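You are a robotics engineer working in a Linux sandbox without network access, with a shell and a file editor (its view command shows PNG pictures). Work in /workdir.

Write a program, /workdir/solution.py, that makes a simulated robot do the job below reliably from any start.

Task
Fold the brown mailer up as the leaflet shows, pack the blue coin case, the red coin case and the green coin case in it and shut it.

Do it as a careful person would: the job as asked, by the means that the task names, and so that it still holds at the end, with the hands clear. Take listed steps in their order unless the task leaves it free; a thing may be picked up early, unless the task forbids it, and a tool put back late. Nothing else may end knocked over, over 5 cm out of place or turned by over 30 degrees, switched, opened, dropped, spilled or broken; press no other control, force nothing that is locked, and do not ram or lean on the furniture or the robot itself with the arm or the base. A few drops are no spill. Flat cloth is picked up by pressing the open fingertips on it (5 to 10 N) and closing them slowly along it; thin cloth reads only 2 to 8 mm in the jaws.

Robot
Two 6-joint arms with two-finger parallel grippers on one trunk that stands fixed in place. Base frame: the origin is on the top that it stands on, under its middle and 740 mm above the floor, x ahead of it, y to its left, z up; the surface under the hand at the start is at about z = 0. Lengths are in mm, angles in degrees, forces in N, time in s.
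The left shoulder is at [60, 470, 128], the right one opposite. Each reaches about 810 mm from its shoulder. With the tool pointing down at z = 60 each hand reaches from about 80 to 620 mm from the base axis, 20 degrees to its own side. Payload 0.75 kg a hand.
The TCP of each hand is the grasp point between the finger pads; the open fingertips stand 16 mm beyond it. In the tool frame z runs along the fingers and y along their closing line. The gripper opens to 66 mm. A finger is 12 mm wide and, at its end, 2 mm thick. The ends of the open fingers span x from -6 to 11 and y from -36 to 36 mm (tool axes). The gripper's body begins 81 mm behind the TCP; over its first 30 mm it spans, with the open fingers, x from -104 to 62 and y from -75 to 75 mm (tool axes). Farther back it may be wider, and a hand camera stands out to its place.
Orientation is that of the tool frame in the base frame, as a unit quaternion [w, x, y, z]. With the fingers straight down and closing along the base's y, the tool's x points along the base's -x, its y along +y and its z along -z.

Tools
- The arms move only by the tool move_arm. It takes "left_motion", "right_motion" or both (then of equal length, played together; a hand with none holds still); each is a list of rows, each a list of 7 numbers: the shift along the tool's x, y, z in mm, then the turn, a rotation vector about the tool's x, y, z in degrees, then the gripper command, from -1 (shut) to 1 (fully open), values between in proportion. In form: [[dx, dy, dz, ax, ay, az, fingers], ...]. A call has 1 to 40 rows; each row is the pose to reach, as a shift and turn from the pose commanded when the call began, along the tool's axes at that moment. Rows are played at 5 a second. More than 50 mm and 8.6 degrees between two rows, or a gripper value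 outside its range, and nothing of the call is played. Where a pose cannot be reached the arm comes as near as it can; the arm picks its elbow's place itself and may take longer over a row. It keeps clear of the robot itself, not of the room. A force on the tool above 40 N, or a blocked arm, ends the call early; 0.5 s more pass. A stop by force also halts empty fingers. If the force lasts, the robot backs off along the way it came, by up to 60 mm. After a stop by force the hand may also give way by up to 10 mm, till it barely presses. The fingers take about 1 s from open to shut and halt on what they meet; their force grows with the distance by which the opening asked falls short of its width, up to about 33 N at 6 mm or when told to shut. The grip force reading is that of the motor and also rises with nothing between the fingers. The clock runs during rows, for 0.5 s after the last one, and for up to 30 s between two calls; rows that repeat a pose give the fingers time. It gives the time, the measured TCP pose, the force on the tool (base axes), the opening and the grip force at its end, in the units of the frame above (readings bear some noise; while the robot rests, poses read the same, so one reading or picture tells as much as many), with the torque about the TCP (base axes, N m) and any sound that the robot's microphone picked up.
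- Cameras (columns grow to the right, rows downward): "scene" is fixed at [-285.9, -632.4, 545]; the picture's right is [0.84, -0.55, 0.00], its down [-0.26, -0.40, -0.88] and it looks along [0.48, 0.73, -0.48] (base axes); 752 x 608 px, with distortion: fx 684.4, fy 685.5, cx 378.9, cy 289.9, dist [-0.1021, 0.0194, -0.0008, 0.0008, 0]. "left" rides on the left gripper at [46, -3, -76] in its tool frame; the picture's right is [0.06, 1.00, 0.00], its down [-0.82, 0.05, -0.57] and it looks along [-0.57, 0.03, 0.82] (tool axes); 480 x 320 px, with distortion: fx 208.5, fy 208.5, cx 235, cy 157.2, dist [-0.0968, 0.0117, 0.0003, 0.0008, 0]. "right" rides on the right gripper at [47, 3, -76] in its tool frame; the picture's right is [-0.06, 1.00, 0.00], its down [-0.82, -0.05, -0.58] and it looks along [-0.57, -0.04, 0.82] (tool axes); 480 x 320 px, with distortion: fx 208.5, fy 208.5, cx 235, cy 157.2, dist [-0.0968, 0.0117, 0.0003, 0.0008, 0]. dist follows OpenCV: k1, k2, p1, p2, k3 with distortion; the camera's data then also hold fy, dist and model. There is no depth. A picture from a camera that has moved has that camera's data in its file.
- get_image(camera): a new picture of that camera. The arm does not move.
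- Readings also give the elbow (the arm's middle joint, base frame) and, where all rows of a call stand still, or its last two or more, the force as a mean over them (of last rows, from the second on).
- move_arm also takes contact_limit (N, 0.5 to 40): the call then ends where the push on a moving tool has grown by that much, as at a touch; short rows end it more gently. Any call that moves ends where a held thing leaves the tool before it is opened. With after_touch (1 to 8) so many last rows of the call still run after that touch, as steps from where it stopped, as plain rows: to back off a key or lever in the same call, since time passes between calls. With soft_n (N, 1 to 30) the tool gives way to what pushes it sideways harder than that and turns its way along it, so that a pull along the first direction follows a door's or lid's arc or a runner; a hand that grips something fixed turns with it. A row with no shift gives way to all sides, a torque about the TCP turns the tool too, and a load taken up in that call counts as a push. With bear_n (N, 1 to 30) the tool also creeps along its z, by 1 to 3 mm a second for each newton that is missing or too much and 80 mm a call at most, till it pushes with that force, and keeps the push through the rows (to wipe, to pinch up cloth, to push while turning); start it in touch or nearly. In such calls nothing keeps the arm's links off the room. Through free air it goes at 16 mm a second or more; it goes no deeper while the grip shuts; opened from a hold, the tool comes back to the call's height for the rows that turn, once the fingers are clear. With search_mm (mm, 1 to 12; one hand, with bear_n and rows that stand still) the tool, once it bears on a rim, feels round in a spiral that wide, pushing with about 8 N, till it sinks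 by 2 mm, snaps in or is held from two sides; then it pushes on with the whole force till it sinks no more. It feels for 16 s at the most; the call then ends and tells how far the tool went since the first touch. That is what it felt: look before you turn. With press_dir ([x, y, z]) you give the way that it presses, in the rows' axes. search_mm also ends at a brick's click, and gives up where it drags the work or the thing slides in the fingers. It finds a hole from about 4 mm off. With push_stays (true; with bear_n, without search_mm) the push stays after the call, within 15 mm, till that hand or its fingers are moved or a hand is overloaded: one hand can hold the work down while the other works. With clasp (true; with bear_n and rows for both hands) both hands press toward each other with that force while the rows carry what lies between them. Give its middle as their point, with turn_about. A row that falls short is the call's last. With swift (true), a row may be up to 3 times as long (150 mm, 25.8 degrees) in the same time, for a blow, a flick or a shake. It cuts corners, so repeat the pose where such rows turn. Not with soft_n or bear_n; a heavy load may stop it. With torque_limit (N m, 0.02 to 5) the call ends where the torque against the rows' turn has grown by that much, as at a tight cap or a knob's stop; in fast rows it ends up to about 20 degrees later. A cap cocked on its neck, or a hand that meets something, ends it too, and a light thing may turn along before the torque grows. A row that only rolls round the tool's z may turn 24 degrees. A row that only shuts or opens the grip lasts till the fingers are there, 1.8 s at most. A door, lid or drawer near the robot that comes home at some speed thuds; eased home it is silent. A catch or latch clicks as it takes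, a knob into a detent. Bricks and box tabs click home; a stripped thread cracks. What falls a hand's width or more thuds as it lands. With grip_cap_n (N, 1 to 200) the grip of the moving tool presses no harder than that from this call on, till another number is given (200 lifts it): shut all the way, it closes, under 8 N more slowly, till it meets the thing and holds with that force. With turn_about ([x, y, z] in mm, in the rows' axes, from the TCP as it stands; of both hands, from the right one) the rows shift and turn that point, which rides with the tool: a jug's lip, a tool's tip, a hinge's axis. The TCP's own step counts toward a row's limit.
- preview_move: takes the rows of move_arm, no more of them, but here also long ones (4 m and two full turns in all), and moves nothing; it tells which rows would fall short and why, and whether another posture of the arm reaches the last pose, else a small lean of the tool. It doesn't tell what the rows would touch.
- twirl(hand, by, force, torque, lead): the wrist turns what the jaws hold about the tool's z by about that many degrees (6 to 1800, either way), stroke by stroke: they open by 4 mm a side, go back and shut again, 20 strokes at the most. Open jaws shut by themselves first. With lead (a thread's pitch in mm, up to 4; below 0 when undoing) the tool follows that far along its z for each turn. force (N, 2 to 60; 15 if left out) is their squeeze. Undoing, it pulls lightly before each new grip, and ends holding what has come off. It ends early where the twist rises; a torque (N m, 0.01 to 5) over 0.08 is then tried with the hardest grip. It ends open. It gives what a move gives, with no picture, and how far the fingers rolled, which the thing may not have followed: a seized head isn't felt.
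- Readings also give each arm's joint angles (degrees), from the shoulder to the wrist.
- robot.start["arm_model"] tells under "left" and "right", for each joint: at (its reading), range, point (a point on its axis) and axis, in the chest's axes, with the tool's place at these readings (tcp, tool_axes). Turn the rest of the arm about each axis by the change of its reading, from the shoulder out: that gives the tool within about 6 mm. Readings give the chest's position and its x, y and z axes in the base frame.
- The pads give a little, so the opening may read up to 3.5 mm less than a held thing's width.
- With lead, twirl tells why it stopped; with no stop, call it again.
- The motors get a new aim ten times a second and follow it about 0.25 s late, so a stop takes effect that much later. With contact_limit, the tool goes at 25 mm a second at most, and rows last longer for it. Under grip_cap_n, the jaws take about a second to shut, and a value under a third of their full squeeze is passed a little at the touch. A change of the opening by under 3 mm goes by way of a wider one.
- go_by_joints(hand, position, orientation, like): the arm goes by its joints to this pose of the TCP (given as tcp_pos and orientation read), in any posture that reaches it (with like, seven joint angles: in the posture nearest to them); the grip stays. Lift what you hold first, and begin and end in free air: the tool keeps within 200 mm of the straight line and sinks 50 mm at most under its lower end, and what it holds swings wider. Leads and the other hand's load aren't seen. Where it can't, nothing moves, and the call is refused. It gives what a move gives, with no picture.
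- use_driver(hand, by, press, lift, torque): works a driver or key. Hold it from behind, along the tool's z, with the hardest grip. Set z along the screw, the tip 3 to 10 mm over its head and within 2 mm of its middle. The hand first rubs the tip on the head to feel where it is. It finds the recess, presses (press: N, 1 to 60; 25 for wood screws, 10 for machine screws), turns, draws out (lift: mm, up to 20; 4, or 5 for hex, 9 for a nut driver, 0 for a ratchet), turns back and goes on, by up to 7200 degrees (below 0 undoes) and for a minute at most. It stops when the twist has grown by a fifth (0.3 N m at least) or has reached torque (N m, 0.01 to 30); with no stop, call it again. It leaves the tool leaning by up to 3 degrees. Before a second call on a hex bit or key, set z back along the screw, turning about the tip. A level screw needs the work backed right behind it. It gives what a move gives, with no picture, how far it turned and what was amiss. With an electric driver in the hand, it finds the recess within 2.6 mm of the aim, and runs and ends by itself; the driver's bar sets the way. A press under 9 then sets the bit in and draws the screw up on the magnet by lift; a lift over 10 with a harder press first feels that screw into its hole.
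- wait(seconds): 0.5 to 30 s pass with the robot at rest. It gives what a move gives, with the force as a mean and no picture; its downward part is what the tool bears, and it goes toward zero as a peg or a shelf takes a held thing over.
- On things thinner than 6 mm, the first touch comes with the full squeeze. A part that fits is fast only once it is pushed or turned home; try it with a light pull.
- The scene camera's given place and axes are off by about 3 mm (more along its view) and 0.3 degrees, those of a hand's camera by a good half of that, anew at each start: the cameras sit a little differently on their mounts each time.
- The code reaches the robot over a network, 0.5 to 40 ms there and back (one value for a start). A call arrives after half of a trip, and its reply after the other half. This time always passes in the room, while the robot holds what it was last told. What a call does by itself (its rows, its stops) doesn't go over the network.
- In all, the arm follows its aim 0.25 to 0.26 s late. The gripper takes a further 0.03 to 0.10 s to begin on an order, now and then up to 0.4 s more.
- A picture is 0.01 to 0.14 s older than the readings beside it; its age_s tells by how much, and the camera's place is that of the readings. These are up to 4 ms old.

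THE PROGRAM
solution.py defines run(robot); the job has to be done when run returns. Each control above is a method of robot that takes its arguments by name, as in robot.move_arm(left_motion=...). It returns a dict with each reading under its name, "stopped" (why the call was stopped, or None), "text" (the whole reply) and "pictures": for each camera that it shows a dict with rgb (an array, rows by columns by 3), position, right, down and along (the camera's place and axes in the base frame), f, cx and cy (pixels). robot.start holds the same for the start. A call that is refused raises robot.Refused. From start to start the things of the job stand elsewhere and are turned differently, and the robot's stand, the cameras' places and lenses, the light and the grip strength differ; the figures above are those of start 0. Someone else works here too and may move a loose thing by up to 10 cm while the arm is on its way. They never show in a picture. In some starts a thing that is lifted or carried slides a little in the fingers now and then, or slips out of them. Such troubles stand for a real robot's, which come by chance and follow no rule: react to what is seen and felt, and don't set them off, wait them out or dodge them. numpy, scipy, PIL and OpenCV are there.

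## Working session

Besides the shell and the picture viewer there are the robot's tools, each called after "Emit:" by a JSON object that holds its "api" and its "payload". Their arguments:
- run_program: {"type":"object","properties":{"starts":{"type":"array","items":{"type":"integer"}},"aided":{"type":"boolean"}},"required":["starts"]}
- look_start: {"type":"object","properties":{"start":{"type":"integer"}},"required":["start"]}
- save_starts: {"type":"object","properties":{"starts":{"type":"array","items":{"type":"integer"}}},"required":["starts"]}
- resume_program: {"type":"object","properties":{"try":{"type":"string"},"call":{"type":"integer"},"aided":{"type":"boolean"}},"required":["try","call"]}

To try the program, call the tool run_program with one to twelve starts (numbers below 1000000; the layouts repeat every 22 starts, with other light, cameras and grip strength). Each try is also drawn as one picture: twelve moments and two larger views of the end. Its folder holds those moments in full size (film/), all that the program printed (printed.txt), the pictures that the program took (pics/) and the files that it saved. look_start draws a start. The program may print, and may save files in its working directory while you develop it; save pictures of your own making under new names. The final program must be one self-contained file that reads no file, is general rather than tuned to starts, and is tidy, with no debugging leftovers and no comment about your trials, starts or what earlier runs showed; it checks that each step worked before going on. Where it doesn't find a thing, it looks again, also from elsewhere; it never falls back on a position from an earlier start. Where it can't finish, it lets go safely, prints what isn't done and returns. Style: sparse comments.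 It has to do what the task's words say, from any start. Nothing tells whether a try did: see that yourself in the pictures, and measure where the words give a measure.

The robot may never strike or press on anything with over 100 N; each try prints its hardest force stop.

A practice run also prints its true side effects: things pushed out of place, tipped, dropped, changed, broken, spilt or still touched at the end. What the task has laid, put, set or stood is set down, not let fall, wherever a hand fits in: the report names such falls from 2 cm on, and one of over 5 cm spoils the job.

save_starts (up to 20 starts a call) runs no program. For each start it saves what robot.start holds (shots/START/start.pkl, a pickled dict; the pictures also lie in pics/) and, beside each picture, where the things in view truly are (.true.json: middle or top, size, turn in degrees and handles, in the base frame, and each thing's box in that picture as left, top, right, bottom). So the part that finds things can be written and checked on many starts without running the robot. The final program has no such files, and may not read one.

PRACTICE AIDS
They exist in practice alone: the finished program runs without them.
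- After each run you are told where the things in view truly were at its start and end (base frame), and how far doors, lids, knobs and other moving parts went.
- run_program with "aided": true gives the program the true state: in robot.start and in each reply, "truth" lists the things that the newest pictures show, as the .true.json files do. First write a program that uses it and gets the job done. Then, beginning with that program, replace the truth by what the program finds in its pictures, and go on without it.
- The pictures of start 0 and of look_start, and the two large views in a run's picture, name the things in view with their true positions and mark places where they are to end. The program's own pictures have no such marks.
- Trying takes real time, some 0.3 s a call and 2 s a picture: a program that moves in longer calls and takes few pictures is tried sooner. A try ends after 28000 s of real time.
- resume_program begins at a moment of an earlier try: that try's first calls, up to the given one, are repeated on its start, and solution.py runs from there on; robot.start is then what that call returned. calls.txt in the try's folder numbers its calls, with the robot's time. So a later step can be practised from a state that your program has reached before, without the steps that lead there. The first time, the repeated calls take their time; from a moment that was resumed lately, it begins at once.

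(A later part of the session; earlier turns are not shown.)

```bash
cd /workdir && cat src/job.py && cat src/dev.py && cat mk.py
```

```text
def knots(x, table):
    table = np.array(table, float)
    return [np.interp(x, table[:, 0], column) for column in table[:, 1:].T]

def span(a, b, step): return np.linspace(a, b, int(np.ceil(abs(b - a) / step)) + 1)

def cs(deg): return np.array([np.cos(np.radians(deg)), np.sin(np.radians(deg))])

def raised(x, by): return np.r_[x[:2], x[2] + by, x[3:]]

def backed(x, by): return np.r_[x[:3] - held(*x[3:6])[:, 2] * by, x[3:]]

def reaching(arm, x, slack=22):
    """Leans a pose toward the arm's shoulder as far as its reach requires."""
    x, home = x.copy(), SHOULDER[arm.hand]
    way = (home - x[:3])[:2] / np.linalg.norm((home - x[:3])[:2])
    while np.linalg.norm(backed(x, HAND + 16)[:3] - home) > UPPER + FORE - slack and np.hypot(*x[4:6]) < 50:
        x[4:6] += way
    return x

def loaded(x, force): return np.r_[x[:7], force]

def by_finger(x, way):
    """Moves a pose so that the inner edge of the finger that lies toward this way comes to its point."""
    y = held(*x[3:6])[:, 1]
    return np.r_[x[:3] - y * np.sign(y @ way) * x[6] / 2, x[3:]]

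class Job:
    def __init__(self, robot):
        self.robot, self.rig = robot, Rig(robot)
        self.left, self.right = self.rig.left, self.rig.right
        self.place = np.zeros(3)
        self.angles = {}
        self.table_edge = -66.

    def at(self, u, v, z, cam, lu=0, lv=0, gap=0, side=1, place=None):
        """A pose given in the box's frame; on side -1 it is mirrored to the box's right."""
        x, y, yaw = self.place if place is None else place
        B = rz(yaw)
        return np.r_[B @ [u, side * v, z] + [x, y, 0], side * cam + yaw, B[:2, :2] @ [lu, side * lv], gap, 0, 0, 0]

    def way(self, u, v, z=0): return rz(self.place[2]) @ [u, v, z]

    def on(self, name, point, angles):
        """Where a point of a panel, given on the flat blank, is at these angles."""
        R, t = fold({**self.angles, **angles})[name]
        return R @ point + t

    def hold(self, arm, pose, *via, force=20.):
        arm.travel(*via, raised(pose, 4))
        arm.press(pose[2], force)

    def push_down(self, arm, pose, *via, force=20.):
        """Holds a panel that springs up from the table."""
        arm.travel(*via, raised(pose, 22))
        arm.follow([pose], step=6)
        arm.bear(pose[2], force)

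    def let_go(self, arm):
        arm.follow([arm.unload()], step=6)

    def drag(self, arm, local, goal):
        start = self.place.copy()
        arm.follow([loaded(self.at(*local, place=start + (goal - start) * t), arm.aim[7:])
                    for t in np.linspace(0, 1, 9)[1:]], step=10, turn=4)
        self.place = np.array(goal, float)

    def edge_poses(self, pose):
        """pose makes a hand's pose from the way out of a crease, the height, the outward lean and the opening.
        Gives the way out, and the pose that puts the outer finger's tip at a distance and angle from the crease."""
        out = pose(201, 0, 0, 0)[:3] - pose(200, 0, 0, 0)[:3]
        def arc(r, angle, lean, gap, back=0):
            c, s = cs(angle)
            return by_finger(pose(back + r * c + 1.2 * s, 1.5 + r * s - 1.2 * c, lean, gap), out)
        return out, arc

    def get_under(self, arm, pose, reach):
        _, arc = self.edge_poses(pose)
        arm.follow([arc(reach + 6, 8, 36, 50), arc(reach + 4, 3, 36, 50), arc(reach - 9, 4, 36, 50), arc(reach - 13, 10, 36, 50)], step=7)

    def turn_up(self, arm, pose, reach, end, seconds):
        _, arc = self.edge_poses(pose)
        def behind(angle): return arc(reach - 13, angle, *knots(angle, [(16, 42, 50), (30, 36, 50), (70, 30, 34), (90, 30, 26)]))
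        arm.follow([behind(a) for a in span(16, end, 6)], step=7)
        self.rest(seconds)
        self.look('held', arm)
        arm.follow([behind(a) for a in span(end, .55 * end, 8)], step=10)

    def rest(self, seconds): self.rig.last = self.robot.wait(seconds=seconds)

    def free_of_cloth(self):
        L, R = self.left, self.right
        self.look('start')
        edge = np.array([self.at(u, v, 0, 0)[:2] for u, v in [(255, -76), (266, -71), *[(271, v) for v in range(-60, 61, 10)], (266, 71), (255, 76)]])
        under = edge[edge[:, 0] > 368]
        if not len(under):
            L.swing(self.at(0, 0, 130, 0, -12, 0, 66))
            R.swing(np.array([260, -60, 170, -170, 10, -25, 66]))
            return
        v = np.clip((under.mean(0) - self.place[:2]) @ self.way(0, 1)[:2], -45, 45)
        spot = self.at(271 + 15, v, 2, 180, -3, 3, 66)
        L.swing(raised(spot, 110))
        grip = reaching(R, np.array([self.place[0] + 85, min(self.place[1] - 15, 210), CARD, -95, 0, -15, 0, 0, 0, 0]))
        R.swing(backed(grip, 110) - [0, 20, 0, 0, 0, 0, 0, 0, 0, 0])
        self.hold(L, spot, raised(spot, 35), force=8)
        self.hold(R, grip, force=26)
        self.look('cloth held', L, keep=True)
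        for _ in range(4):
            if self.place[0] < self.table_edge + 95: break
            R.follow([R.moved(dx=self.table_edge + 75 - self.place[0])], step=19)
            self.look('drawn out', R, scene=True)
        L.follow([L.moved(dx=45)], step=12)
        self.let_go(L)
        self.let_go(R)
        R.travel(backed(R.aim, 50), np.array([240, -110, 150, -150, 5, -25, 66, 0, 0, 0]))
        L.travel(L.moved(dz=90), self.at(130, 0, 130, 90, -15, 0, 66), self.at(20, 10, 100, 0, -8, 8, 66))
        self.look('drawn out', L, scene=True)

    def lay_out(self):
        L = self.left
        def off():
            self.hook = 27 * np.sign(self.place[2] - 8)
            return np.array([self.table_edge - 26 - self.at(-112, self.hook, 0, 0)[0], 205 + max(self.place[2], 0) - self.place[1]])
        if (np.abs(off()) < [6, 10]).all(): return
        self.hold(L, self.at(20, 10, CARD, 0, -8, 8, 0), force=24)
        for _ in range(5):
            move = off()
            if (np.abs(move) < [5, 10]).all(): break
            L.follow([L.moved(*(move * 1.1 + 3 * move / np.linalg.norm(move)))], step=16)
            self.look('dragged by %s' % move, L)
        self.let_go(L)

    def front_wall(self):
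        L, R = self.left, self.right
        hold = (-170 - self.place[2], *(rz(-self.place[2])[:2, :2] @ [25, -33]))
        def pose(a, z, lean, gap): return self.at(-55.5 - a, self.hook, z, 90, -lean, 0, gap)
        out, arc = self.edge_poses(pose)
        def below(inward): return by_finger(pose(56.5 - inward, -13, 50, 50), out)
        L.travel(self.at(-40, -10, 60, 45, -20, 0, 50), raised(below(-12), 45))
        spot = self.at(22, -32, CARD, *hold)
        self.hold(R, spot, backed(spot, 150), backed(spot, 45))
        self.look('holding', R, L)
        L.follow([below(-12), below(12), arc(43.5, 0, 50, 50), arc(43.5, 16, 42, 50)], step=9)
        self.look('begun', L)
        self.turn_up(L, pose, 56.5, 148, 6)
        L.travel(self.at(-70, -10, 85, 90, -15, 0, 34))
        self.angles['front'] = 90
        self.look('front free', L)
        self.need('front wall', 60)

    def to_station(self):
        L, R = self.left, self.right
        self.let_go(R)
        R.travel(backed(R.aim, 50), np.array([215, 20, 90, -150, 10, -32, 0, 0, 0, 0]))
        self.pinch_front(L, 45)
        self.carry(L, np.array([55, 194, 21.]))

    def pinch_front(self, arm, v):
        self.grip = (-55.5, v, 30, 90, 0, 0, 0)
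        grip = lambda z, gap: self.at(-55.5, v, z, 90, 0, 0, gap)
        arm.travel(grip(72, 34))
        arm.follow([grip(30, 34)], step=14)
        arm.follow([grip(30, 0)] * 2)
        self.look('pinched', arm, keep=True)

    def carry(self, arm, goal):
        self.drag(arm, self.grip, goal)
        self.look('shifted to %s' % goal, arm, keep=True)

    def release_front(self, arm):
        arm.follow([self.at(*self.grip[:6], 25)])
        arm.travel(raised(self.at(*self.grip[:6], 25), 55))

    def crease_back(self):
        L, R = self.left, self.right
        hold = (-160, 8, -41)
        self.hold(R, self.at(84, -58, CARD, *hold), self.at(90, -95, 45, *hold))
        def tilted(a):
            c, s = cs(a)
            return self.at(55.5 - 111 * c + 30 * s, self.grip[1], 111 * s + 30 * c, 90, .6 * a, 0, 0)
        L.follow([tilted(a) for a in span(0, 15, 4)], step=12)
        self.look('half', L, keep=True)
        L.follow([tilted(a) for a in span(15, 30, 4)], step=12)
        self.look('top', L, R, keep=True)
        L.follow([tilted(a) for a in span(30, 8, 4)], step=14)
        self.let_go(R)
        R.travel(self.at(40, -165, 60, *hold))
        L.follow([tilted(a) for a in span(8, 0, 4)], step=14)
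        self.look('creased', L, R, keep=True)
        self.release_front(L)
        self.look('released', L, R)
        self.need('back wall', 3)

    def back_wall(self):
        L, R = self.left, self.right
        hold = (-180, 8, -36)
        def pose(a, z, lean, gap): return self.at(55.5 + a, np.interp(a, [-150, 100], [0, -35]), z, 90, lean, np.interp(a, [-100, 200], [18, -6]), gap)
        _, arc = self.edge_poses(pose)
        L.travel(self.at(110, 20, 135, 90, 0, 0, 30), arc(230, 20, 25, 50))
        self.push_down(R, self.at(-5, -150, CARD, *hold), self.at(10, -160, 55, *hold))
        self.look('side held', L, R)
        def behind(a, r=None):
            reach, lean, gap = knots(a, [(30, 200, 38, 50), (70, 200, 30, 34), (90, 200, 25, 26), (150, 203, -10, 26)])
            return arc(r or reach, a, lean, gap)
        L.follow([behind(12, 230), behind(4, 228), behind(4, 203), behind(12)], step=9)
        self.look('under', L)
        L.follow([behind(a) for a in span(12, 45, 5)], step=14)
        self.look('lid 45', L, R)
        L.follow([behind(a) for a in span(45, 100, 5)], step=18)
        self.look('lid 100', L, R)
        L.follow([behind(a) for a in span(100, 153, 5)], step=18)
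        self.rest(6)
        self.look('lid held', L, R)
        L.follow([behind(a) for a in span(153, 82, 5)], step=25)
        L.travel(L.moved(dz=40))
        self.angles['back'] = 88
        self.look('lid free', L, R)
        self.let_go(R)
        R.travel(self.at(10, -190, 60, *hold))

    STEPS = ('free_of_cloth', 'lay_out', 'front_wall', 'to_station', 'crease_back', 'back_wall')

import pickle, base64, traceback
np.set_printoptions(precision=1, suppress=True, linewidth=200)
def nm(k): return k.replace('right ', 'R').replace('left ', 'L').replace(' wall', '').replace('wall ', '').replace(' flap', '').replace('lid wing', 'wing')
class Spy:
    def __init__(self, robot):
        self._r = robot; self.start = robot.start; self.Refused = robot.Refused
        self.log = [('start', {}, robot.start)]; self.n = 0; self.t = robot.start.get('t')
        self.out = open('notes.txt', 'w'); self.marks = []
    def __getattr__(self, name):
        f = getattr(self._r, name)
        def g(**kw):
            r = f(**kw); self.n += 1; self.t = r.get('t') or self.t
            self.log.append((name, kw, r))
            for l in r['text'].split('\n'):
                if not l.startswith(('left_', 'right_', 't:', 'chest', 'taken')) and 'joints allow' not in l and l.strip() and not l.startswith('truth'): self.say('   #', self.n, l[:200])
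            return r
        return g
    def say(self, *a):
        print(*a, file=self.out, flush=True)
    def save(self):
        pickle.dump(self.log, open('log.pkl', 'wb')); pickle.dump(self.marks, open('marks.pkl', 'wb'))
    def state(self, cams=('scene',), tag=''):
        seen = {}
        for c in cams:
            r = self.get_image(camera=c)
            for t in r.get('truth') or []: seen[t['name'].replace('brown mailer ', '')] = t
        m = seen.get('brown mailer', {})
        self.say(f'[{self.n}] {tag} t={self.t}', m.get('centre'), m.get('yaw'), m.get('tilt'), ' '.join(f"{nm(k)}={t['now']}" for k, t in sorted(seen.items()) if 'now' in t and abs(t['now']) > .7))
        for k, t in seen.items():
            if 'cloth' in k and tag[:5] in ('start', 'drawn', 'lid f'): self.say('       cloth', t['centre'], [c[:2] for c in t.get('own_corners', [])], t.get('corners'))
        return seen
def dev_look(self, tag, *arms, keep=False, scene=None):
    spy = self.robot
    if type(spy._r).__name__ == 'Fake': return spy._r.look(self, tag)
    seen = spy.state([a.hand for a in arms] + ['scene'] * bool(scene or not arms), tag)
    spy.marks.append((spy.n, tag, self.place.copy(), dict(self.angles)))
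    B = rz(self.place[2])
    for a in (self.left, self.right):
        if a.aim[2] < 170 or a in arms: spy.say('      ', a.hand[0], 'tip', B.T @ (a.pose[:3] - [*self.place[:2], 0]), 'miss', B.T @ a.miss, 'F', B.T @ a.force, 'gap', a.gap, 'shift', a.shift)
    m = seen.get('brown mailer')
    if m and not keep:
        from_ = self.place.copy(); self.place = np.array([*m['centre'][:2], (m['yaw'] + 90 + 180) % 360 - 180], float)
        if np.abs(self.place - from_).max() < 1.1: self.place = from_
    self.seen = seen
Job.look = dev_look
def dev_need(self, name, least):
    if hasattr(self, 'seen') and name in self.seen and self.seen[name]['now'] < least: raise Stuck(name + ' did not fold')
Job.need = dev_need
def snap(job):
    d = {k: v for k, v in job.__dict__.items() if k not in ('robot', 'rig', 'left', 'right')}
    d['arms'] = {a.hand: {k: v for k, v in a.__dict__.items() if k != 'rig'} for a in (job.left, job.right)}
    d['last'] = {k: v for k, v in job.rig.last.items() if k != 'pictures'}
    return pickle.dumps(d)
def run(robot):
    spy = Spy(robot); job = Job(spy); steps = list(Job.STEPS)
    job.left.shift[:] = [0, 0, -2]; job.right.shift[:] = [2, 0, -4]
    job.left.resync(); job.right.resync()
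    if SNAP:
        d = pickle.loads(base64.b64decode(SNAP[2])); spy.n = SNAP[1]; steps = steps[steps.index(SNAP[0]):]
        for h, a in d.pop('arms').items(): getattr(job, h).__dict__.update(a)
        job.rig.last = d.pop('last'); job.__dict__.update(d)
    try:
        for s in steps:
            open(f'snap_{s}.pkl', 'wb').write(pickle.dumps((s, spy.n, base64.b64encode(snap(job)).decode())))
            spy.say('==', s, spy.n, spy.t)
            if s == UNTIL: break
            getattr(job, s)()
        else: open('snap_end.pkl', 'wb').write(pickle.dumps(('end', spy.n, base64.b64encode(snap(job)).decode()))); spy.say('== end', spy.n, spy.t)
    except Exception:
        spy.say(traceback.format_exc()); print('ERROR')
        try: job.look('error', job.left, job.right)
        except Exception: pass
    spy.save()
    return job
#!/usr/bin/env python3
"""mk.py [snap=RUN/STEP[:AS]] [until=STEP] [out=FILE]"""
import sys,pickle,py_compile,time
a=dict(x.split('=') for x in sys.argv[1:])
parts=a.get('parts','kin,cam,box,arm,job,dev').split(',')
src=''.join(open(f'/workdir/src/{p}.py').read() for p in parts)
S=None
if 'snap' in a:
    run,step=a['snap'].split('/'); step,_,name=step.partition(':')
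    import glob; d=glob.glob(f'/workdir/runs/{run}*')[0]
    S=pickle.load(open(f'{d}/snap_{step}.pkl','rb')); S=(name or S[0],S[1],S[2]); print('resume',d.split('/')[-1],'call',S[1])
src+=f'\nSNAP = {S!r}\nUNTIL = {a.get("until")!r}\n'
out=a.get('out','/workdir/solution.py'); open(out,'w').write(src); py_compile.compile(out,doraise=True); print(time.strftime('%T'))
```

```bash
cd /workdir && cat src/kin.py src/cam.py src/e7.py des3.py d2.py geo.py fake.py last.sh all.sh mont.py zoom.py; cat des2.py
```

```text
import numpy as np
from scipy.spatial.transform import Rotation as Rot

def rot(axis, deg):
    axis = np.asarray(axis, float)
    return Rot.from_rotvec(axis / np.linalg.norm(axis) * np.radians(deg)).as_matrix()
def rx(d):
    c, s = np.cos(np.radians(d)), np.sin(np.radians(d))
    return np.array([[1, 0, 0], [0, c, -s], [0, s, c]])
def ry(d):
    c, s = np.cos(np.radians(d)), np.sin(np.radians(d))
    return np.array([[c, 0, s], [0, 1, 0], [-s, 0, c]])
def rz(d):
    c, s = np.cos(np.radians(d)), np.sin(np.radians(d))
    return np.array([[c, -s, 0], [s, c, 0], [0, 0, 1]])
def q2R(q): return Rot.from_quat([q[1], q[2], q[3], q[0]]).as_matrix()
def R2q(R):
    q = Rot.from_matrix(R).as_quat()
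    return [float(q[3]), float(q[0]), float(q[1]), float(q[2])]
def rvec(R): return Rot.from_matrix(R).as_rotvec(degrees=True)
def vec2R(v): return Rot.from_rotvec(v, degrees=True).as_matrix()
DOWN = np.diag([-1., 1, -1])

SHOULDER = {'left': np.array([60., 470., 128.]), 'right': np.array([60., -470., 128.])}
SIDE = {'left': 1, 'right': -1}
UPPER, FORE, HAND, CRANK = 305.94, 300.0, 199.7, 11.31
LIMITS = np.array([[-175, 175], [-104, 70], [2, 178], [-175, 175], [-105, 126], [-175, 175]], float)

def chain(hand, q):
    """Points on the six joint axes, the axes, and the tool's pose."""
    s = SIDE[hand]
    A = rz(-s * q[0])
    p0 = SHOULDER[hand]
    elbow = p0 + A @ ry(q[1] + CRANK)[:, 2] * UPPER
    B = A @ ry(q[1] + q[2])
    wrist = elbow + B[:, 2] * FORE
    C = B @ rz(-s * q[3])
    D = C @ ry(q[4])
    R = D @ rz(-s * q[5])
    p = wrist + D[:, 2] * HAND
    axes = np.array([[0, 0, -s], A[:, 1], A[:, 1], -s * B[:, 2], C[:, 1], -s * D[:, 2]])
    return np.array([p0, p0, elbow, wrist, wrist, wrist]), axes, p, R

def fk(hand, q): return chain(hand, q)[2:]

def jacobian(hand, q):
    pts, axes, p, _ = chain(hand, q)
    return np.vstack([np.cross(axes, p - pts).T, axes.T])

def ik(hand, p, R, like=None):
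    s = SIDE[hand]
    w = np.asarray(p) - R[:, 2] * HAND - SHOULDER[hand]
    az = np.degrees(np.arctan2(w[1], w[0]))
    d = np.linalg.norm(w)
    if d > UPPER + FORE - 1: return None
    polar = np.degrees(np.arctan2(np.hypot(w[0], w[1]), w[2]))
    a = np.degrees(np.arccos(np.clip((UPPER ** 2 + d * d - FORE ** 2) / (2 * UPPER * d), -1, 1)))
    b = np.degrees(np.arccos(np.clip((FORE ** 2 + d * d - UPPER ** 2) / (2 * FORE * d), -1, 1)))
    q1 = polar - a - CRANK
    q2 = polar + b - q1
    M = (rz(az) @ ry(q1 + q2)).T @ R
    pitch = np.degrees(np.arccos(np.clip(M[2, 2], -1, 1)))
    r1 = np.degrees(np.arctan2(M[1, 2], M[0, 2]))
    r2 = np.degrees(np.arctan2(M[2, 1], -M[2, 0]))
    wrap = lambda x: (x + 180) % 360 - 180
    qs = [np.array([-s * az, q1, q2, -s * r1, pitch, -s * r2]),
          np.array([-s * az, q1, q2, wrap(-s * r1 + 180), -pitch, wrap(-s * r2 + 180)])]
    return qs[0] if like is None else min(qs, key=lambda q: np.abs(q - like).sum())

def joints(reading, hand): return np.array(reading[hand + '_joint angles'])[[0, 1, 3, 4, 5, 6]]
import cv2

class Cam:
    """A picture with its lens; C holds the camera's right, down and along as columns."""
    def __init__(self, pic):
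        self.rgb = np.asarray(pic['rgb'])
        self.p = np.array(pic['position'], float)
        u, _, vt = np.linalg.svd(np.array([pic['right'], pic['down'], pic['along']], float).T)
        self.C = u @ vt
        self.f = np.array([pic['f'], pic.get('fy', pic['f'])], float)
        self.c = np.array([pic['cx'], pic['cy']], float)
        self.dist = np.array(pic.get('dist', [0] * 5), float)
        self.h, self.w = self.rgb.shape[:2]

    def project(self, X, p=None, C=None):
        Y = (np.asarray(X, float) - (self.p if p is None else p)) @ (self.C if C is None else C)
        z = np.maximum(Y[..., 2], 1e-3)
        x, y = np.clip(Y[..., 0] / z, -2.2, 2.2), np.clip(Y[..., 1] / z, -2.2, 2.2)
        k1, k2, p1, p2, k3 = self.dist
        r = x * x + y * y
        g = 1 + r * (k1 + r * (k2 + r * k3))
        uv = np.stack([x * g + 2 * p1 * x * y + p2 * (r + 2 * x * x), y * g + p1 * (r + 2 * y * y) + 2 * p2 * x * y], -1)
        return np.where(((Y[..., 2] > 5) & (r < 4))[..., None], uv * self.f + self.c, -1e3)

    def rays(self, uv):
        K = np.array([[self.f[0], 0, self.c[0]], [0, self.f[1], self.c[1]], [0, 0, 1]])
        crit = (cv2.TERM_CRITERIA_COUNT, 20, 0)
        xy = cv2.undistortPointsIter(np.asarray(uv, float).reshape(-1, 1, 2), K, self.dist, None, None, crit)[:, 0]
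        return np.c_[xy, np.ones(len(xy))] @ self.C.T

    def on_plane(self, uv, z):
        d = self.rays(uv)
        return self.p + d * ((z - self.p[2]) / d[:, 2])[:, None]
def exp(self):
    L, R = self.left, self.right
    self.look('start')
    if self.place[0] < 80:
        L.swing(self.at(0, 0, 130, 0, -12, 0, 66))
        self.hold(L, self.at(40, 0, CARD, 0, -12, 0, 66), force=5)
        sign = 1
        for force in (4, 12, 26):
            L.bear(CARD, force)
            for step in (4, 10, 30):
                a, p = self.place.copy(), L.pose[:2].copy()
                L.follow([L.moved(dy=40 * sign)], step=step); sign = -sign
                self.look('F %d step %d' % (force, step), L)
                self.robot.say('   >> hand', L.pose[:2] - p, 'box', self.place - a)
            for turn in (15, -15):
                a, p = self.place.copy(), L.pose[3]
                self.slide(L, np.array([0, 0, turn]))
                self.look('F %d turn' % force, L)
                self.robot.say('   >> hand', L.pose[3] - p, 'box', self.place - a)
        return
    spot = self.at(271 + 15, 0, 2, 180, -12, 8, 66)
    L.swing(raised(spot, 110))
    grip = reaching(R, self.at(120, -15, CARD, -90 - self.place[2], 0, -8, 66))
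    R.swing(backed(grip, 110) - [0, 20, 0, 0, 0, 0, 0, 0, 0, 0])
    self.hold(L, spot, raised(spot, 35), force=8)
    self.hold(R, grip, force=26)
    for k in range(4):
        a, p = self.place.copy(), R.pose[:2].copy()
        R.follow([R.moved(dx=-38)], step=19)
        self.look('drawn', L, scene=True)
        self.robot.say('   >> hand', R.pose[:2] - p, 'box', self.place - a, 'F', R.force, 'miss', R.miss)
Job.exp = exp
Job.STEPS = ('exp',)
from geo import *
exec(open('src/paths.py').read())
from des2 import H, sheet
def nm(n): return n if isinstance(n,str) else n[0]+'RL'[n[1]>0]
def seg(a,b,n=14): return a+(b-a)*np.linspace(0,1,n)[:,None]
def arm_world(hand,x,c,yaw):
    p,R,g=H(x); B=rz(yaw); p=B@p+[*c,0]; R=B@R
    q=ik(hand,p-R@TIP,R)
    if q is None: return None
    pts=chain(hand,q)[0]
    return dict(p=p,R=R,g=g,q=q,links=np.vstack([seg(pts[1],pts[2]),seg(pts[2],pts[3])]),D=np.linalg.norm(pts[3]-SHOULDER[hand]),rad=np.linalg.norm((pts[3]-SHOULDER[hand])[:2]),
        pts=np.vstack([h[2] for h in hulls(g).values()])@R.T+p)
def clear(A,hands,c,yaw,touch={},F=None):
    F=F or fold(A); o={}; W={}
    for h,x in hands.items():
        w=W[h]=arm_world(h,x,c,yaw); k=h[0].upper()
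        if w is None: o[k+':reach']=-50; continue
        o[k+':reach']=(604-w['D'])*1.0; o[k+':near']=(w['rad']-135)*.6
        o[k+':lim']=min((w['q']-LIMITS[:,0]).min(),(LIMITS[:,1]-w['q']).min())*2
        P=w['pts']; r=np.hypot(P[:,0],P[:,1])
        o[k+':pole']=min((r-np.where(P[:,2]<70,52,23)).min(),np.hypot(*w['links'][:,:2].T).min()-23-32)
        for hh,S in SHOULDER.items():
            r=np.hypot(*(P[:,:2]-S[:2]).T); o[k+':base'+hh[0]]=np.where(P[:,2]<200,r-np.where(P[:,2]<40,100,65),99).min()
        o[k+':table']=to_table(*H(x))[0]
        T=np.array([[415,y,z] for y in (363,394,425,456) for z in (20,50,70,84)]); o[k+':tubes']=dist(T,w['p'],w['R'],w['g'])[0]-14
        T=np.array([[350,y,7] for y in (363,394,425)]); o[k+':caps']=dist(T,w['p'],w['R'],w['g'])[0]-18
        p,R,g=H(x)
        for n,(Q,t) in F.items():
            X=CL[n]@Q.T+t
            if X[:,2].max()<4: continue
            d,part=dist(X,p,R,g,above=touch.get((h,n),0))
            if (h,n) in touch and part.startswith('f'): d+=10
            if d<60: o[f'{k}:{nm(n)}/{part}']=d-1.5
    for n,(Q,t) in F.items():
        X=(CL[n]@Q.T+t)@rz(yaw).T+[*c,0]; X=X[X[:,2]>20]
        if len(X): o['card:'+nm(n)+'/base']=np.hypot(*(X[:,:2]-[60,470]).T).min()-105; o['card:'+nm(n)+'/pole']=np.hypot(*X[:,:2].T).min()-45
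    if len(W)==2 and all(W.values()):
        d,k=hand_hand(H(hands['left']),H(hands['right'])); o['hands/'+k]=d
        a,b=W['left'],W['right']
        o['links']=min(dist(a['links'],b['p'],b['R'],b['g'])[0]-32,dist(b['links'],a['p'],a['R'],a['g'])[0]-32,np.linalg.norm(a['links'][:,None]-b['links'],axis=2).min()-64)
    return o
def show(tag,o,n=5,lim=40): print(tag,' '.join(f'{k}={v:.0f}' for k,v in sorted(o.items(),key=lambda t:t[1])[:n] if v<lim))
def optimise(make,x0,sig,c,yaw,it=150,cap=30,seed=0,lo=None,hi=None):
    rng=np.random.default_rng(seed); x0=np.array(x0,float); sig=np.array(sig,float)
    def sc(x):
        v=np.array([min(v,cap) for A,hands,touch in make(x) for v in clear(A,hands,c,yaw,touch).values()])
        return -np.log(np.exp(-v[v<cap]/5).sum()+1e-9)*5-.3*(((x-x0)/(sig+1e-9))**2).mean()
    x=x0; b=sc(x)
    for i in range(it):
        y=x+sig*rng.normal(size=len(x))*(rng.random(len(x))<.45)*(1-.75*i/it)
        if lo is not None: y=np.clip(y,lo,hi)
        s=sc(y)
        if s>b: x,b=y,s
    print('best',x.round(),round(b,1))
    for A,hands,touch in make(x): show('  '+str({nm(k):round(v) for k,v in A.items()}),clear(A,hands,c,yaw,touch))
    return x
from des3 import *
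def lid(x):
    hu,hv,hc,hlu,hlv,l1,l2,lv2,cam=x
    hold=[hu,hv,3,hc,hlu,hlv,0]; out=[]
    for th in (0,40,70,90,105,120,135,150):
        A={'front':90,'tuck':95,'back':th}; R,t=fold(A)['tuck']; p=R@[256,-45,-4]+t
        out.append((A,{'left':[*p,cam,np.interp(th,[0,150],[l1,l2]),lv2,0],'right':hold},{('left','tuck'):25}))
    return out
for c in ((68,215),(110,235)):
  for c0 in (-180,-90):
    optimise(lid,[-18,-145,c0,0,-30,30,-20,10,180],[8,5,25,8,6,5,8,8,20],c,5,150,lo=[-40,-149,-270,-30,-45,15,-40,-20,-30],hi=[20,-100,30,30,0,45,35,30,260])
import numpy as np, cv2
from scipy.spatial import ConvexHull
for f in ('kin','box'): exec(open(f'/workdir/src/{f}.py').read())
np.set_printoptions(precision=1,suppress=True,linewidth=200)
TIP=np.array([2.5,0,16])
def bx(x,y,z): return np.array([[a,b,c] for a in x for b in y for c in z],float)
def pieces(gap):
    P={}
    for s in (1,-1):
        sec=lambda z,x0,x1,t: [[x,s*(gap/2+y),z] for x in (x0,x1) for y in (0,t)]
        P[f'f{s}']=np.array(sec(16,-2,8,1.7)+sec(-38,-23,18,23),float)
        P[f'g{s}']=np.array(sec(-38,-23,18,23)+sec(-55,-29,28,26)+sec(-80,-29,28,26),float)
    P['rail']=bx((-38,30),(-75,75),(-80,-108)); P['cam']=bx((30,62),(-22,22),(-74,-100))
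    P['big']=bx((-58,-110),(-62,62),(-92,-145)); P['motor']=bx((-58,35),(-33,33),(-108,-230))
    return {k:v-TIP for k,v in P.items()}
_c={}
def hulls(gap):
    g=int(round(gap/2)*2)
    if g not in _c:
        o={}
        for k,v in pieces(g).items():
            h=ConvexHull(v); eq=np.unique(h.equations.round(4),axis=0)
            pts=[v[a]+(v[b]-v[a])*t for s in h.simplices for a,b in((s[0],s[1]),(s[1],s[2]),(s[0],s[2])) for t in np.linspace(0,1,int(np.linalg.norm(v[a]-v[b])/9)+2)]
            o[k]=(v,eq,np.unique(np.round(pts,1),axis=0),h.simplices)
        _c[g]=o
    return _c[g]
def cloud(name):
    P=np.array(PANELS[name][3],float); out=[]
    for a,b in zip(P,np.roll(P,-1,0)): out+=[a+(b-a)*t for t in np.linspace(0,1,int(np.linalg.norm(b-a)/3)+2)]
    for u in np.arange(P[:,0].min(),P[:,0].max(),8):
        for v in np.arange(P[:,1].min(),P[:,1].max(),8):
            if cv2.pointPolygonTest(P.astype(np.float32),(u,v),False)>0: out.append([u,v])
    return np.c_[np.array(out),np.full(len(out),1.5)]
CL={n:cloud(n) for n in PANELS}
def dist(X,p,R,gap,above=0):
    Y=(X-p)@R
    if above: Y=Y[np.linalg.norm(Y,axis=1)>above]
    if not len(Y): return 999,''
    return min(((Y@eq[:,:3].T+eq[:,3]).max(1).min(),k) for k,(v,eq,_,_) in hulls(gap).items())
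def to_panels(p,R,gap,angles,skip=(),F=None):
    F=F or fold(angles); o={}
    for n,(A,t) in F.items():
        if n in skip: continue
        X=CL[n]@A.T+t
        if X[:,2].max()<4: continue
        d,k=dist(X,p,R,gap); o[n]=(d-1.5,k)
    return o
def to_table(p,R,gap): return min(((v@R.T+p)[:,2].min(),k) for k,(v,*_) in hulls(gap).items() if k[0]!='f')
def hand_hand(a,b):
    X=np.vstack([h[2] for h in hulls(a[2]).values()])@a[1].T+a[0]; Y=np.vstack([h[2] for h in hulls(b[2]).values()])@b[1].T+b[0]
    return min(dist(X,*b),dist(Y,*a))
def draw(items,eye,ctr,size=(520,400),sc=1.1):
    z=np.array(eye,float); z/=np.linalg.norm(z); x=np.cross([0,0,1] if abs(z[2])<.99 else [1,0,0],z); x/=np.linalg.norm(x); y=np.cross(z,x)
    W,H=size; im=np.full((H,W,3),245,np.uint8); zb=np.full((H,W),-1e9,np.float32); gx,gy=np.meshgrid(np.arange(W),np.arange(H))
    for P,col in items:
        Q=(P-ctr)@np.c_[x,y,z]; S=np.c_[W/2+Q[:,0]*sc,H/2-Q[:,1]*sc,Q[:,2]]
        n=np.cross(S-S.mean(0),np.roll(S,-1,0)-S.mean(0)).sum(0); m=np.zeros((H,W),np.uint8); pts=S[:,:2].round().astype(np.int32); cv2.fillPoly(m,[pts],1)
        if len(P)>3: cv2.polylines(m,[pts],True,2)
        if abs(n[2])<1e-6*np.linalg.norm(n)+1e-9: continue
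        yy,xx=np.nonzero(m); c=S.mean(0); d=np.clip(c[2]-(n[0]*(xx-c[0])+n[1]*(yy-c[1]))/n[2],S[:,2].min(),S[:,2].max())
        nn=np.cross(P-P.mean(0),np.roll(P,-1,0)-P.mean(0)).sum(0); sh=.55+.45*abs(nn@[.3,.5,.8])/np.linalg.norm(nn)
        ok=d>zb[yy,xx]; yy,xx=yy[ok],xx[ok]; zb[yy,xx]=d[ok]; im[yy,xx]=np.array(col)*sh*np.where(m[yy,xx]==2,.5,1)[:,None]
    return im
def scene(angles,hands,T=(np.eye(3),np.zeros(3))):
    it=[]
    for n,(A,t) in fold(angles).items():
        P=np.array(PANELS[n][3],float); it.append(((np.c_[P,np.full(len(P),1.5)]@A.T+t)@T[0].T+T[1],(110,170,220)))
    for (p,R,g),col in zip(hands,((200,120,90),(100,190,110))):
        for k,(v,eq,_,S) in hulls(g).items(): it+=[(v[s]@R.T+p,(60,60,230) if k=='cam' else col) for s in S]
    return it
"""Runs the job against a kinematic stand-in and reports the least clearances."""
import sys,pickle,subprocess,os
import des3, numpy as np
from des3 import clear
subprocess.run(['python3','/workdir/mk.py','out=/tmp/sol.py']+[a for a in sys.argv[1:] if a.startswith(('until','parts'))],check=True,stdout=subprocess.DEVNULL)
opt=dict(a.split('=') for a in sys.argv[1:])
G={}; exec(open('/tmp/sol.py').read(),G)
class Fake:
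    fake=1
    class Refused(Exception): pass
    def __init__(s,n):
        s.start=pickle.load(open(f'/workdir/shots/{n}/start.pkl','rb')); s.r=dict(s.start); s.t=0; s.job=None
        import json,glob
        for f in glob.glob(f'/workdir/shots/{n}/**/*.true.json',recursive=True):
            d=json.load(open(f)); d=d if isinstance(d,list) else d.get('things',d)
            for t in d:
                if t['name']=='brown mailer': s.place0=np.array([*t['centre'][:2],(t['yaw']+270)%360-180],float)
        s.frames=[]
    def look(s,job,tag):
        if tag=='start': job.place=s.place0.copy()
        if tag.startswith('drawn'): job.place[0]=22
        if tag.startswith('dragged'): job.place[:2]+=[job.table_edge-26-job.at(-112,job.hook,0,0)[0],205+max(job.place[2],0)-job.place[1]]
        s.frames.append(des3.scene(job.angles,[des3.H(s.local(job,a.aim)) for a in (job.left,job.right)]))
    def local(s,job,x):
        B=G['rz'](job.place[2]); return [*(B.T@(x[:3]-[*job.place[:2],0])),x[3]-job.place[2],*(B[:2,:2].T@x[4:6]),x[6]]
    def wait(s,seconds): s.t+=seconds; return dict(s.r,t=s.t,text='',stopped=None)
    def go_by_joints(s,hand,**kw):
        s.t+=2; p,R=np.array(kw['position']),G['q2R'](kw['orientation']); s.r[hand+'_tcp_pos']=p.tolist(); s.r[hand+'_orientation']=kw['orientation']; s.r[hand+'_joint angles']=kw['like']
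        return dict(s.r,t=s.t,text='',stopped=None)
    def move_arm(s,**kw):
        job=s.job
        for a in (job.left,job.right):
            if a.hand+'_motion' not in kw: continue
            s.t+=(len(kw[a.hand+'_motion'])*.2+.5)/sum(k.endswith('motion') for k in kw)
            p,R=G['fk'](a.hand,a.q_aim); z=a.aim[2]
            s.r[a.hand+'_tcp_pos']=p.tolist(); s.r[a.hand+'_orientation']=G['R2q'](R); s.r[a.hand+'_joint angles']=np.insert(a.q_aim,2,0).tolist()
            s.r[a.hand+'_ft_force']=[0,0,3-a.aim[9] if a.aim[9] else 3+(9 if any(f.function=='touch' and z<f.frame.f_locals['z'] for f in inspect.stack()) else 0)]; s.r[a.hand+'_finger_gap']=max(a.aim[6],getattr(s,'gap',0))
        return dict(s.r,t=s.t,text='',stopped=None)
fk=Fake(int(opt.get('start',7))); lim=float(opt.get('lim',12))
init=G['Job'].__init__
def init2(self,robot): init(self,robot); fk.job=self
G['Job'].__init__=init2
play=G['Rig'].play
import inspect
def play2(self,rows,**kw):
    job=fk.job; n=max(map(len,rows.values())); worst={}; F=des3.fold(job.angles)
    for i in range(n):
        hands={a.hand:fk.local(job,(rows[a][min(i,len(rows[a])-1)] if a in rows else a.aim)) for a in (job.left,job.right)}
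        for k,v in clear(job.angles,hands,job.place[:2],job.place[2],F=F).items():
            if k[0] in 'LR' and not any(a.hand[0].upper()==k[0] for a in rows): continue
            if '/' in k and k[0] in 'LR' and not kw.get('swift') and k.split('/')[1][0] in 'f': continue
            if v<worst.get(k,(lim,))[0]: worst[k]=(v,i)
    if worst:
        fr=[f for f in inspect.stack()[1:] if 'self' in f.frame.f_locals and f.frame.f_locals['self'] is job]
        print(f'  t={fk.t:.0f}','<'.join(f.function for f in fr),'swift' if kw.get('swift') else '',f'n={n}',' '.join(f'{k}={v:.0f}@{i}' for k,(v,i) in sorted(worst.items(),key=lambda t:t[1])[:6]))
    return play(self,rows,**kw)
G['Rig'].play=play2
miss=G['Arm'].miss.fget
def miss2(self):
    f=inspect.stack()[1]
    return f.frame.f_locals['out']*9 if f.function=='pry' else miss(self)
G['Arm'].miss=property(miss2)
os.makedirs('/tmp/fk',exist_ok=True); os.chdir('/tmp/fk'); G['run'](fk); print(''.join(l for l in open('notes.txt') if 'slide' not in l)[-1500:])
#!/bin/bash
cd /workdir; R=$(ls -dt runs/*/ | head -1); ln -sfn /workdir/$R last; date +%T; echo $R; cut -c1-260 last/notes.txt | tail -${1:-80}
#!/bin/bash
# all.sh N [pattern]: notes of the last N runs
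cd /workdir; date +%T; for R in $(ls -d runs/*/ | sort | tail -$1); do echo "### $R"; grep -E "${2:-.}" $R/notes.txt | cut -c1-${3:-220}; done; ln -sfn /workdir/$R last
import sys
from PIL import Image, ImageDraw
# mont.py out cols scale rot files...
out,cols,sc,rot=sys.argv[1],int(sys.argv[2]),float(sys.argv[3]),int(sys.argv[4])
fs=sys.argv[5:]
ims=[]
for f in fs:
    im=Image.open(f).convert('RGB')
    if rot and 'scene' not in f: im=im.rotate(rot,expand=True)
    im=im.resize((int(im.width*sc),int(im.height*sc)),Image.LANCZOS)
    ImageDraw.Draw(im).text((3,3),f.split('/')[-1],fill=(0,255,255))
    ims.append(im)
w=max(i.width for i in ims);h=max(i.height for i in ims)
W=Image.new('RGB',(w*cols,h*((len(ims)+cols-1)//cols)))
for k,i in enumerate(ims): W.paste(i,((k%cols)*w,(k//cols)*h))
W.save(out)
import sys,cv2,numpy as np
out,cols,sc,x0,y0,x1,y1=sys.argv[1],int(sys.argv[2]),float(sys.argv[3]),*map(int,sys.argv[4:8])
T=[]
for f in sys.argv[8:]:
    im=cv2.imread(f)
    if 'scene' not in f: im=im[::-1,::-1]
    im=cv2.resize(im[y0:y1,x0:x1],None,fx=sc,fy=sc,interpolation=cv2.INTER_CUBIC); im=np.ascontiguousarray(im)
    cv2.putText(im,f.split('/')[-1],(3,14),0,.45,(255,255,0),1); T.append(im)
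while len(T)%cols: T.append(T[0]*0)
cv2.imwrite(out,np.vstack([np.hstack(T[i:i+cols]) for i in range(0,len(T),cols)]))
from geo import *
exec(open('src/paths.py').read())
def H(x): return np.array(x[:3],float),held(*x[3:6]),x[6]
def q_of(hand,c,yaw,x):
    p,R,_=H(x); B=rz(yaw); p=B@p+[*c,0]; R=B@R
    q=ik(hand,p-R@TIP,R)
    if q is None: return 'UNREACH'
    w=p-R@(TIP+[0,0,199.7]); return f'q{q.round().astype(int)} D{np.linalg.norm(w-SHOULDER[hand]):.0f} w{w.round().astype(int)}'
def report(tag,A,hands,c=(68,215),yaw=5,skip=()):
    s=f'{tag}: '
    if len(hands)==2: d,k=hand_hand(H(hands['left']),H(hands['right'])); s+=f'hands {d:.0f}{k} '
    for h,x in hands.items():
        o=to_panels(*H(x),A); near=sorted(o.items(),key=lambda t:t[1][0])[:3]
        s+=f'\n    {h} table {to_table(*H(x))[0]:.0f} '+' '.join(f"{n if isinstance(n,str) else n[0]+'RL'[n[1]>0]}:{d:.0f}{k}" for n,(d,k) in near if d<30)+' '+q_of(h,c,yaw,x)
    print(s); return scene(A,[H(x) for x in hands.values()])
def sheet(frames,eyes,ctr,out='v/a.png',sc=.9,size=(400,330)):
    cv2.imwrite(out,np.vstack([np.hstack([draw(f,e,np.array(ctr),size,sc) for f in frames]) for e in eyes]))
if __name__=='__main__':
    fr=[]
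    hold=[20,-35,3,-180,0,-25,0]
    for th in (0,45,90,120,150):
        l=np.interp(th,[0,45,150],[10,25,25]); a,z=lifting(56.5,th,l,10,5.5)
        fr.append(report(f'front {th}',{'front':th},{'left':[-55.5-a,np.interp(th,[90,150],[-22,-18]),z,0,-l,np.interp(th,[40,120],[0,15]),0],'right':hold}))
    hold=[150,-45,3,-180,-8,-27,0]
    for th in (0,50,100):
        l=np.interp(th,[0,45,100],[10,25,25]); a,z=lifting(50,th,l,10,5.5)
        fr.append(report(f'tuck {th}',{'front':90,'tuck':th},{'left':[221.1+a,-30,z,180,l,np.interp(th,[0,100],[0,10]),0],'right':hold}))
    hold=[-18,-135,3,-180,0,-30,0]
    for th in (0,40,80,115,148):
        A={'front':90,'tuck':95,'back':th}; R,t=fold(A)['tuck']; p=R@[256,-45,-4]+t
        fr.append(report(f'lid {th}',A,{'left':[*p,180,np.interp(th,[0,150],[30,-20]),10,0],'right':hold}))
    sheet([fr[i] for i in (0,4,7,10,12)],[(0,-1,.25),(0,0,1),(-1,0,.3)],(40,-30,80),size=(380,330),sc=.62)
```

```bash
cd /workdir && ls runs | tail -30; ls runs/036_start7 runs/036_start7/pics | head -100; cat runs/036_start7/notes.txt | tail -50; ls v | tail -20
```

```text
012_start7
013_start7
014_start7
015_start7
016_start7
017_start7
018_start7
019_start7
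020_start7
021_start7
022_start7
023_start7
024_start7
025_start7
026_start7
027_start7
028_start7
029_start7
030_start7
031_start7
032_start7
033_start7
034_start17
034_start5
034_start7
035_start17
035_start6
036_start14
036_start17
036_start7
runs/036_start7:
calls.txt
film
film.png
log.pkl
marks.pkl
notes.txt
pics
printed.txt
snap_back_wall.pkl
snap_crease_back.pkl
snap_end.pkl
snap_free_of_cloth.pkl
snap_front_wall.pkl
snap_lay_out.pkl
snap_to_station.pkl
solution.py

runs/036_start7/pics:
000_left.json
000_left.png
000_right.json
000_right.png
000_scene.json
000_scene.png
001_scene.json
001_scene.png
016_left.json
016_left.png
018_right.json
018_right.png
019_scene.json
019_scene.png
021_right.json
021_right.png
022_scene.json
022_scene.png
029_left.json
029_left.png
030_scene.json
030_scene.png
037_left.json
037_left.png
039_left.json
039_left.png
052_right.json
052_right.png
053_left.json
053_left.png
055_left.json
055_left.png
060_left.json
060_left.png
063_left.json
063_left.png
071_left.json
071_left.png
073_left.json
073_left.png
086_left.json
086_left.png
088_left.json
088_left.png
089_right.json
089_right.png
095_left.json
095_left.png
096_right.json
096_right.png
099_left.json
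099_left.png
100_right.json
100_right.png
106_left.json
106_left.png
107_right.json
107_right.png
110_left.json
110_left.png
112_left.json
112_left.png
113_right.json
113_right.png
116_left.json
116_left.png
117_right.json
117_right.png
121_left.json
121_left.png
122_right.json
122_right.png
125_left.json
125_left.png
126_right.json
126_right.png
       r tip [ 22.2 -30.6   2.8] miss [ 0.2  1.4 -0.2] F [ 2.1 10.8 15.8] gap 0.0 shift [ 2.   0.  -8.7]
[49] begun t=46.4 [15.0, 218.0, 5.0] -83.0 4 back=3.7 front=12.9
       l tip [-80.8 -26.   26.5] miss [-1.7  1.  -2.6] F [-8.7 -5.5 -5.8] gap 50.1 shift [ 0.   0.  -3.1]
       r tip [ 25.1 -34.4   4.7] miss [0.5 1.  1.7] F [ 2.7  6.5 17.7] gap 0.0 shift [ 2.   0.  -8.7]
[52] held t=56.0 [16.0, 217.0, 2.0] -83.0 0 front=143.4 Lfront ear=-19.4 Rfront ear=-19.4
       l tip [-11.9 -25.7  34.2] miss [-3.9  1.3  2.1] F [-6.7  1.   9.8] gap 25.9 shift [ 0.   0.  -3.1]
       r tip [ 26.  -35.6   2.8] miss [ 1.4 -0.2 -0.2] F [ 2.4  3.7 17.4] gap 0.0 shift [ 2.   0.  -8.7]
[55] front free t=59.9 [16.0, 217.0, 2.0] -83.0 0 front=83.5 Lfront ear=-6.2 Rfront ear=-6.2
       l tip [-69.9  -9.7  85. ] miss [ 0.1  0.3 -0. ] F [-4.2 -5.3 -1.1] gap 33.7 shift [ 0.   0.  -3.1]
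       r tip [ 26.  -35.7   2.8] miss [ 1.4 -0.3 -0.2] F [ 2.2  4.1 16.7] gap 0.0 shift [ 2.   0.  -8.7]
== to_station 55 59.9
[61] pinched t=67.5 [19.0, 215.0, 2.0] -84.0 0 front=88.2 Lfront ear=-6.2 Rfront ear=-6.2
       l tip [-54.8  46.3  31.3] miss [0.7 1.3 1.3] F [ 2.5  1.2 13.5] gap 1.9 shift [ 0.   0.  -3.1]
       r tip [ 173.1 -224.3   88.2] miss [-1.3 -3.4 -1.8] F [ 3.   5.1 -2.6] gap 0.0 shift [ 2.   0.  -8.7]
[63] shifted to [ 55. 194.  21.] t=69.3 [59.0, 193.0, 2.0] -69.0 0 front=89.5 Lfront ear=-6.2 Rfront ear=-6.2
       l tip [-54.6  47.1  31.5] miss [0.9 2.1 1.5] F [ 3.1  6.6 -0.7] gap 1.8 shift [ 0.   0.  -3.1]
       r tip [  84.7 -223.    88.2] miss [-2.3 -3.2 -1.8] F [ 4.   4.5 -1.2] gap 0.0 shift [ 2.   0.  -8.7]
== crease_back 63 69.3
[74] half t=78.1 [61.0, 192.0, 15.0] -69.0 13 back=13.3 front=85.9 Lfront ear=-6.2 Rfront ear=-6.2 Router=2.1
       l tip [-45.5  45.3  56.5] miss [-1.6  0.3 -1.3] F [-6.2 -4.8 -3.2] gap 1.8 shift [ 0.   0.  -3.1]
       r tip [ 84.2 -56.4   2.6] miss [ 0.2  1.6 -0.4] F [ 3.7  3.2 16.3] gap 0.0 shift [ 2.   0.  -7.1]
[77] top t=79.2 [66.0, 194.0, 28.0] -69.0 28 back=28.0 front=80.8 Lfront ear=-6.2 Rfront ear=-6.2 Router=3.6
       l tip [-29.   46.4  81.6] miss [-3.4  1.4  0.1] F [-6.6 -5.  -1.7] gap 1.8 shift [ 0.   0.  -3.1]
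       r tip [ 84.4 -56.4   2.7] miss [ 0.4  1.6 -0.3] F [ 3.9  4.7 15.9] gap 0.0 shift [ 2.   0.  -7.1]
[83] creased t=84.2 [59.0, 190.0, 2.0] -69.0 0 back=7.6 front=89.7 Lfront ear=-6.2 Louter=0.9 Rfront ear=-6.2 Router=0.9
       l tip [-56.4  44.4  31.7] miss [-0.9 -0.6  1.7] F [4.9 5.2 0.4] gap 1.8 shift [ 0.   0.  -3.1]
       r tip [  39.5 -164.9   59.4] miss [-0.5  0.1 -0.6] F [ 7.   7.1 -2.2] gap 0.0 shift [ 2.   0.  -7.1]
[87] released t=87.2 [59.0, 189.0, 9.0] -69.0 8 front=83.7 Lfront ear=-6.2 Louter=0.8 Rfront ear=-6.2
       l tip [-55.3  45.9  85.2] miss [0.2 0.9 0.2] F [-0.4 -0.5 -5.3] gap 24.7 shift [ 0.   0.  -3.1]
       r tip [  39.5 -165.3   59.8] miss [-0.5 -0.3 -0.2] F [ 5.4  6.7 -2.5] gap 0.0 shift [ 2.   0.  -7.1]
== back_wall 87 87.2
[93] side held t=94.0 [58.0, 189.0, 2.0] -69.0 0 back=7.5 front=83.5 Rfront ear=-6.2
       l tip [250.2 -33.8  88.3] miss [ 0.8  1.8 -1.3] F [-1.3  2.2  1. ] gap 50.3 shift [ 0.   0.  -3.1]
       r tip [  -8.1 -149.4    1.2] miss [-3.1  0.6 -1.8] F [ 4.2  2.7 19.5] gap 0.0 shift [ 2.   0.  -7.1]
[95] under t=97.1 [58.0, 189.0, 2.0] -69.0 0 back=13.3 front=83.5 lid=2.9 Rfront ear=-6.2
       l tip [231.7 -33.4  56.1] miss [ 0.1  2.4 -1.2] F [ 2.4 -0.3 -3.9] gap 50.4 shift [ 0.   0.  -3.1]
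       r tip [  -8.2 -149.3    1.2] miss [-3.2  0.7 -1.8] F [ 4.3  3.2 19.4] gap 0.0 shift [ 2.   0.  -7.1]
[98] lid 45 t=99.8 [58.0, 189.0, 4.0] -69.0 0 back=36.8 front=83.5 lid=11.5 Rfront ear=-6.2 Router=-2.4 Rtop=2.6 tuck=2.9
       l tip [179.2 -34.6 155.8] miss [-0.5  0.6  1.1] F [ 6.6 -7.8 -0.1] gap 44.3 shift [ 0.   0.  -3.1]
       r tip [  -8.2 -149.3    1.2] miss [-3.2  0.7 -1.8] F [ 3.9  3.8 18.1] gap 0.0 shift [ 2.   0.  -7.1]
[101] lid 100 t=102.5 [58.0, 189.0, 2.0] -69.0 1 back=92.6 front=83.5 lid=9.5 Rfront ear=-6.2 Router=-2.2 Rtop=1.9 tuck=2.6
       l tip [ 10.3 -16.6 204.6] miss [ 0.7 -0.8  1.2] F [ 0.7 -7.   3.6] gap 26.3 shift [ 0.   0.  -3.1]
       r tip [  -8.2 -149.4    1.2] miss [-3.2  0.6 -1.8] F [ 3.6  3.4 18.3] gap 0.0 shift [ 2.   0.  -7.1]
[105] lid held t=111.8 [58.0, 189.0, 2.0] -69.0 0 back=137.7 front=83.5 lid=21.6 Rback ear=-4.7 Rfront ear=-6.2 tuck=2.6
       l tip [-139.    -1.2   91.3] miss [-1.4 -0.8 -1.2] F [5.2 2.8 1.5] gap 26.3 shift [ 0.   0.  -3.1]
       r tip [  -8.2 -149.5    1.2] miss [-3.2  0.5 -1.8] F [ 1.9  2.9 18.3] gap 0.0 shift [ 2.   0.  -7.1]
[109] lid free t=116.2 [58.0, 189.0, 2.0] -69.0 0 back=79.6 front=83.5 lid=9.4 Rback ear=-1.1 Rfront ear=-6.2 tuck=1.5
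       l tip [ 70.3 -24.  244.3] miss [-1.2  0.6 -1.7] F [-0.4  0.  -5.5] gap 29.3 shift [ 0.   0.  -3.1]
       r tip [  -8.2 -149.5    1.2] miss [-3.2  0.5 -1.8] F [ 2.5  2.  17.6] gap 0.0 shift [ 2.   0.  -7.1]
== end 111 118.4
D_005_start3_left.pkl
D_005_start3_right.pkl
D_005_start7_left.pkl
D_005_start7_right.pkl
a.png
b.png
m.png
mosaic.png
sc0.png
sc1.png
sc2.png
sc3.png
sc4.png
```

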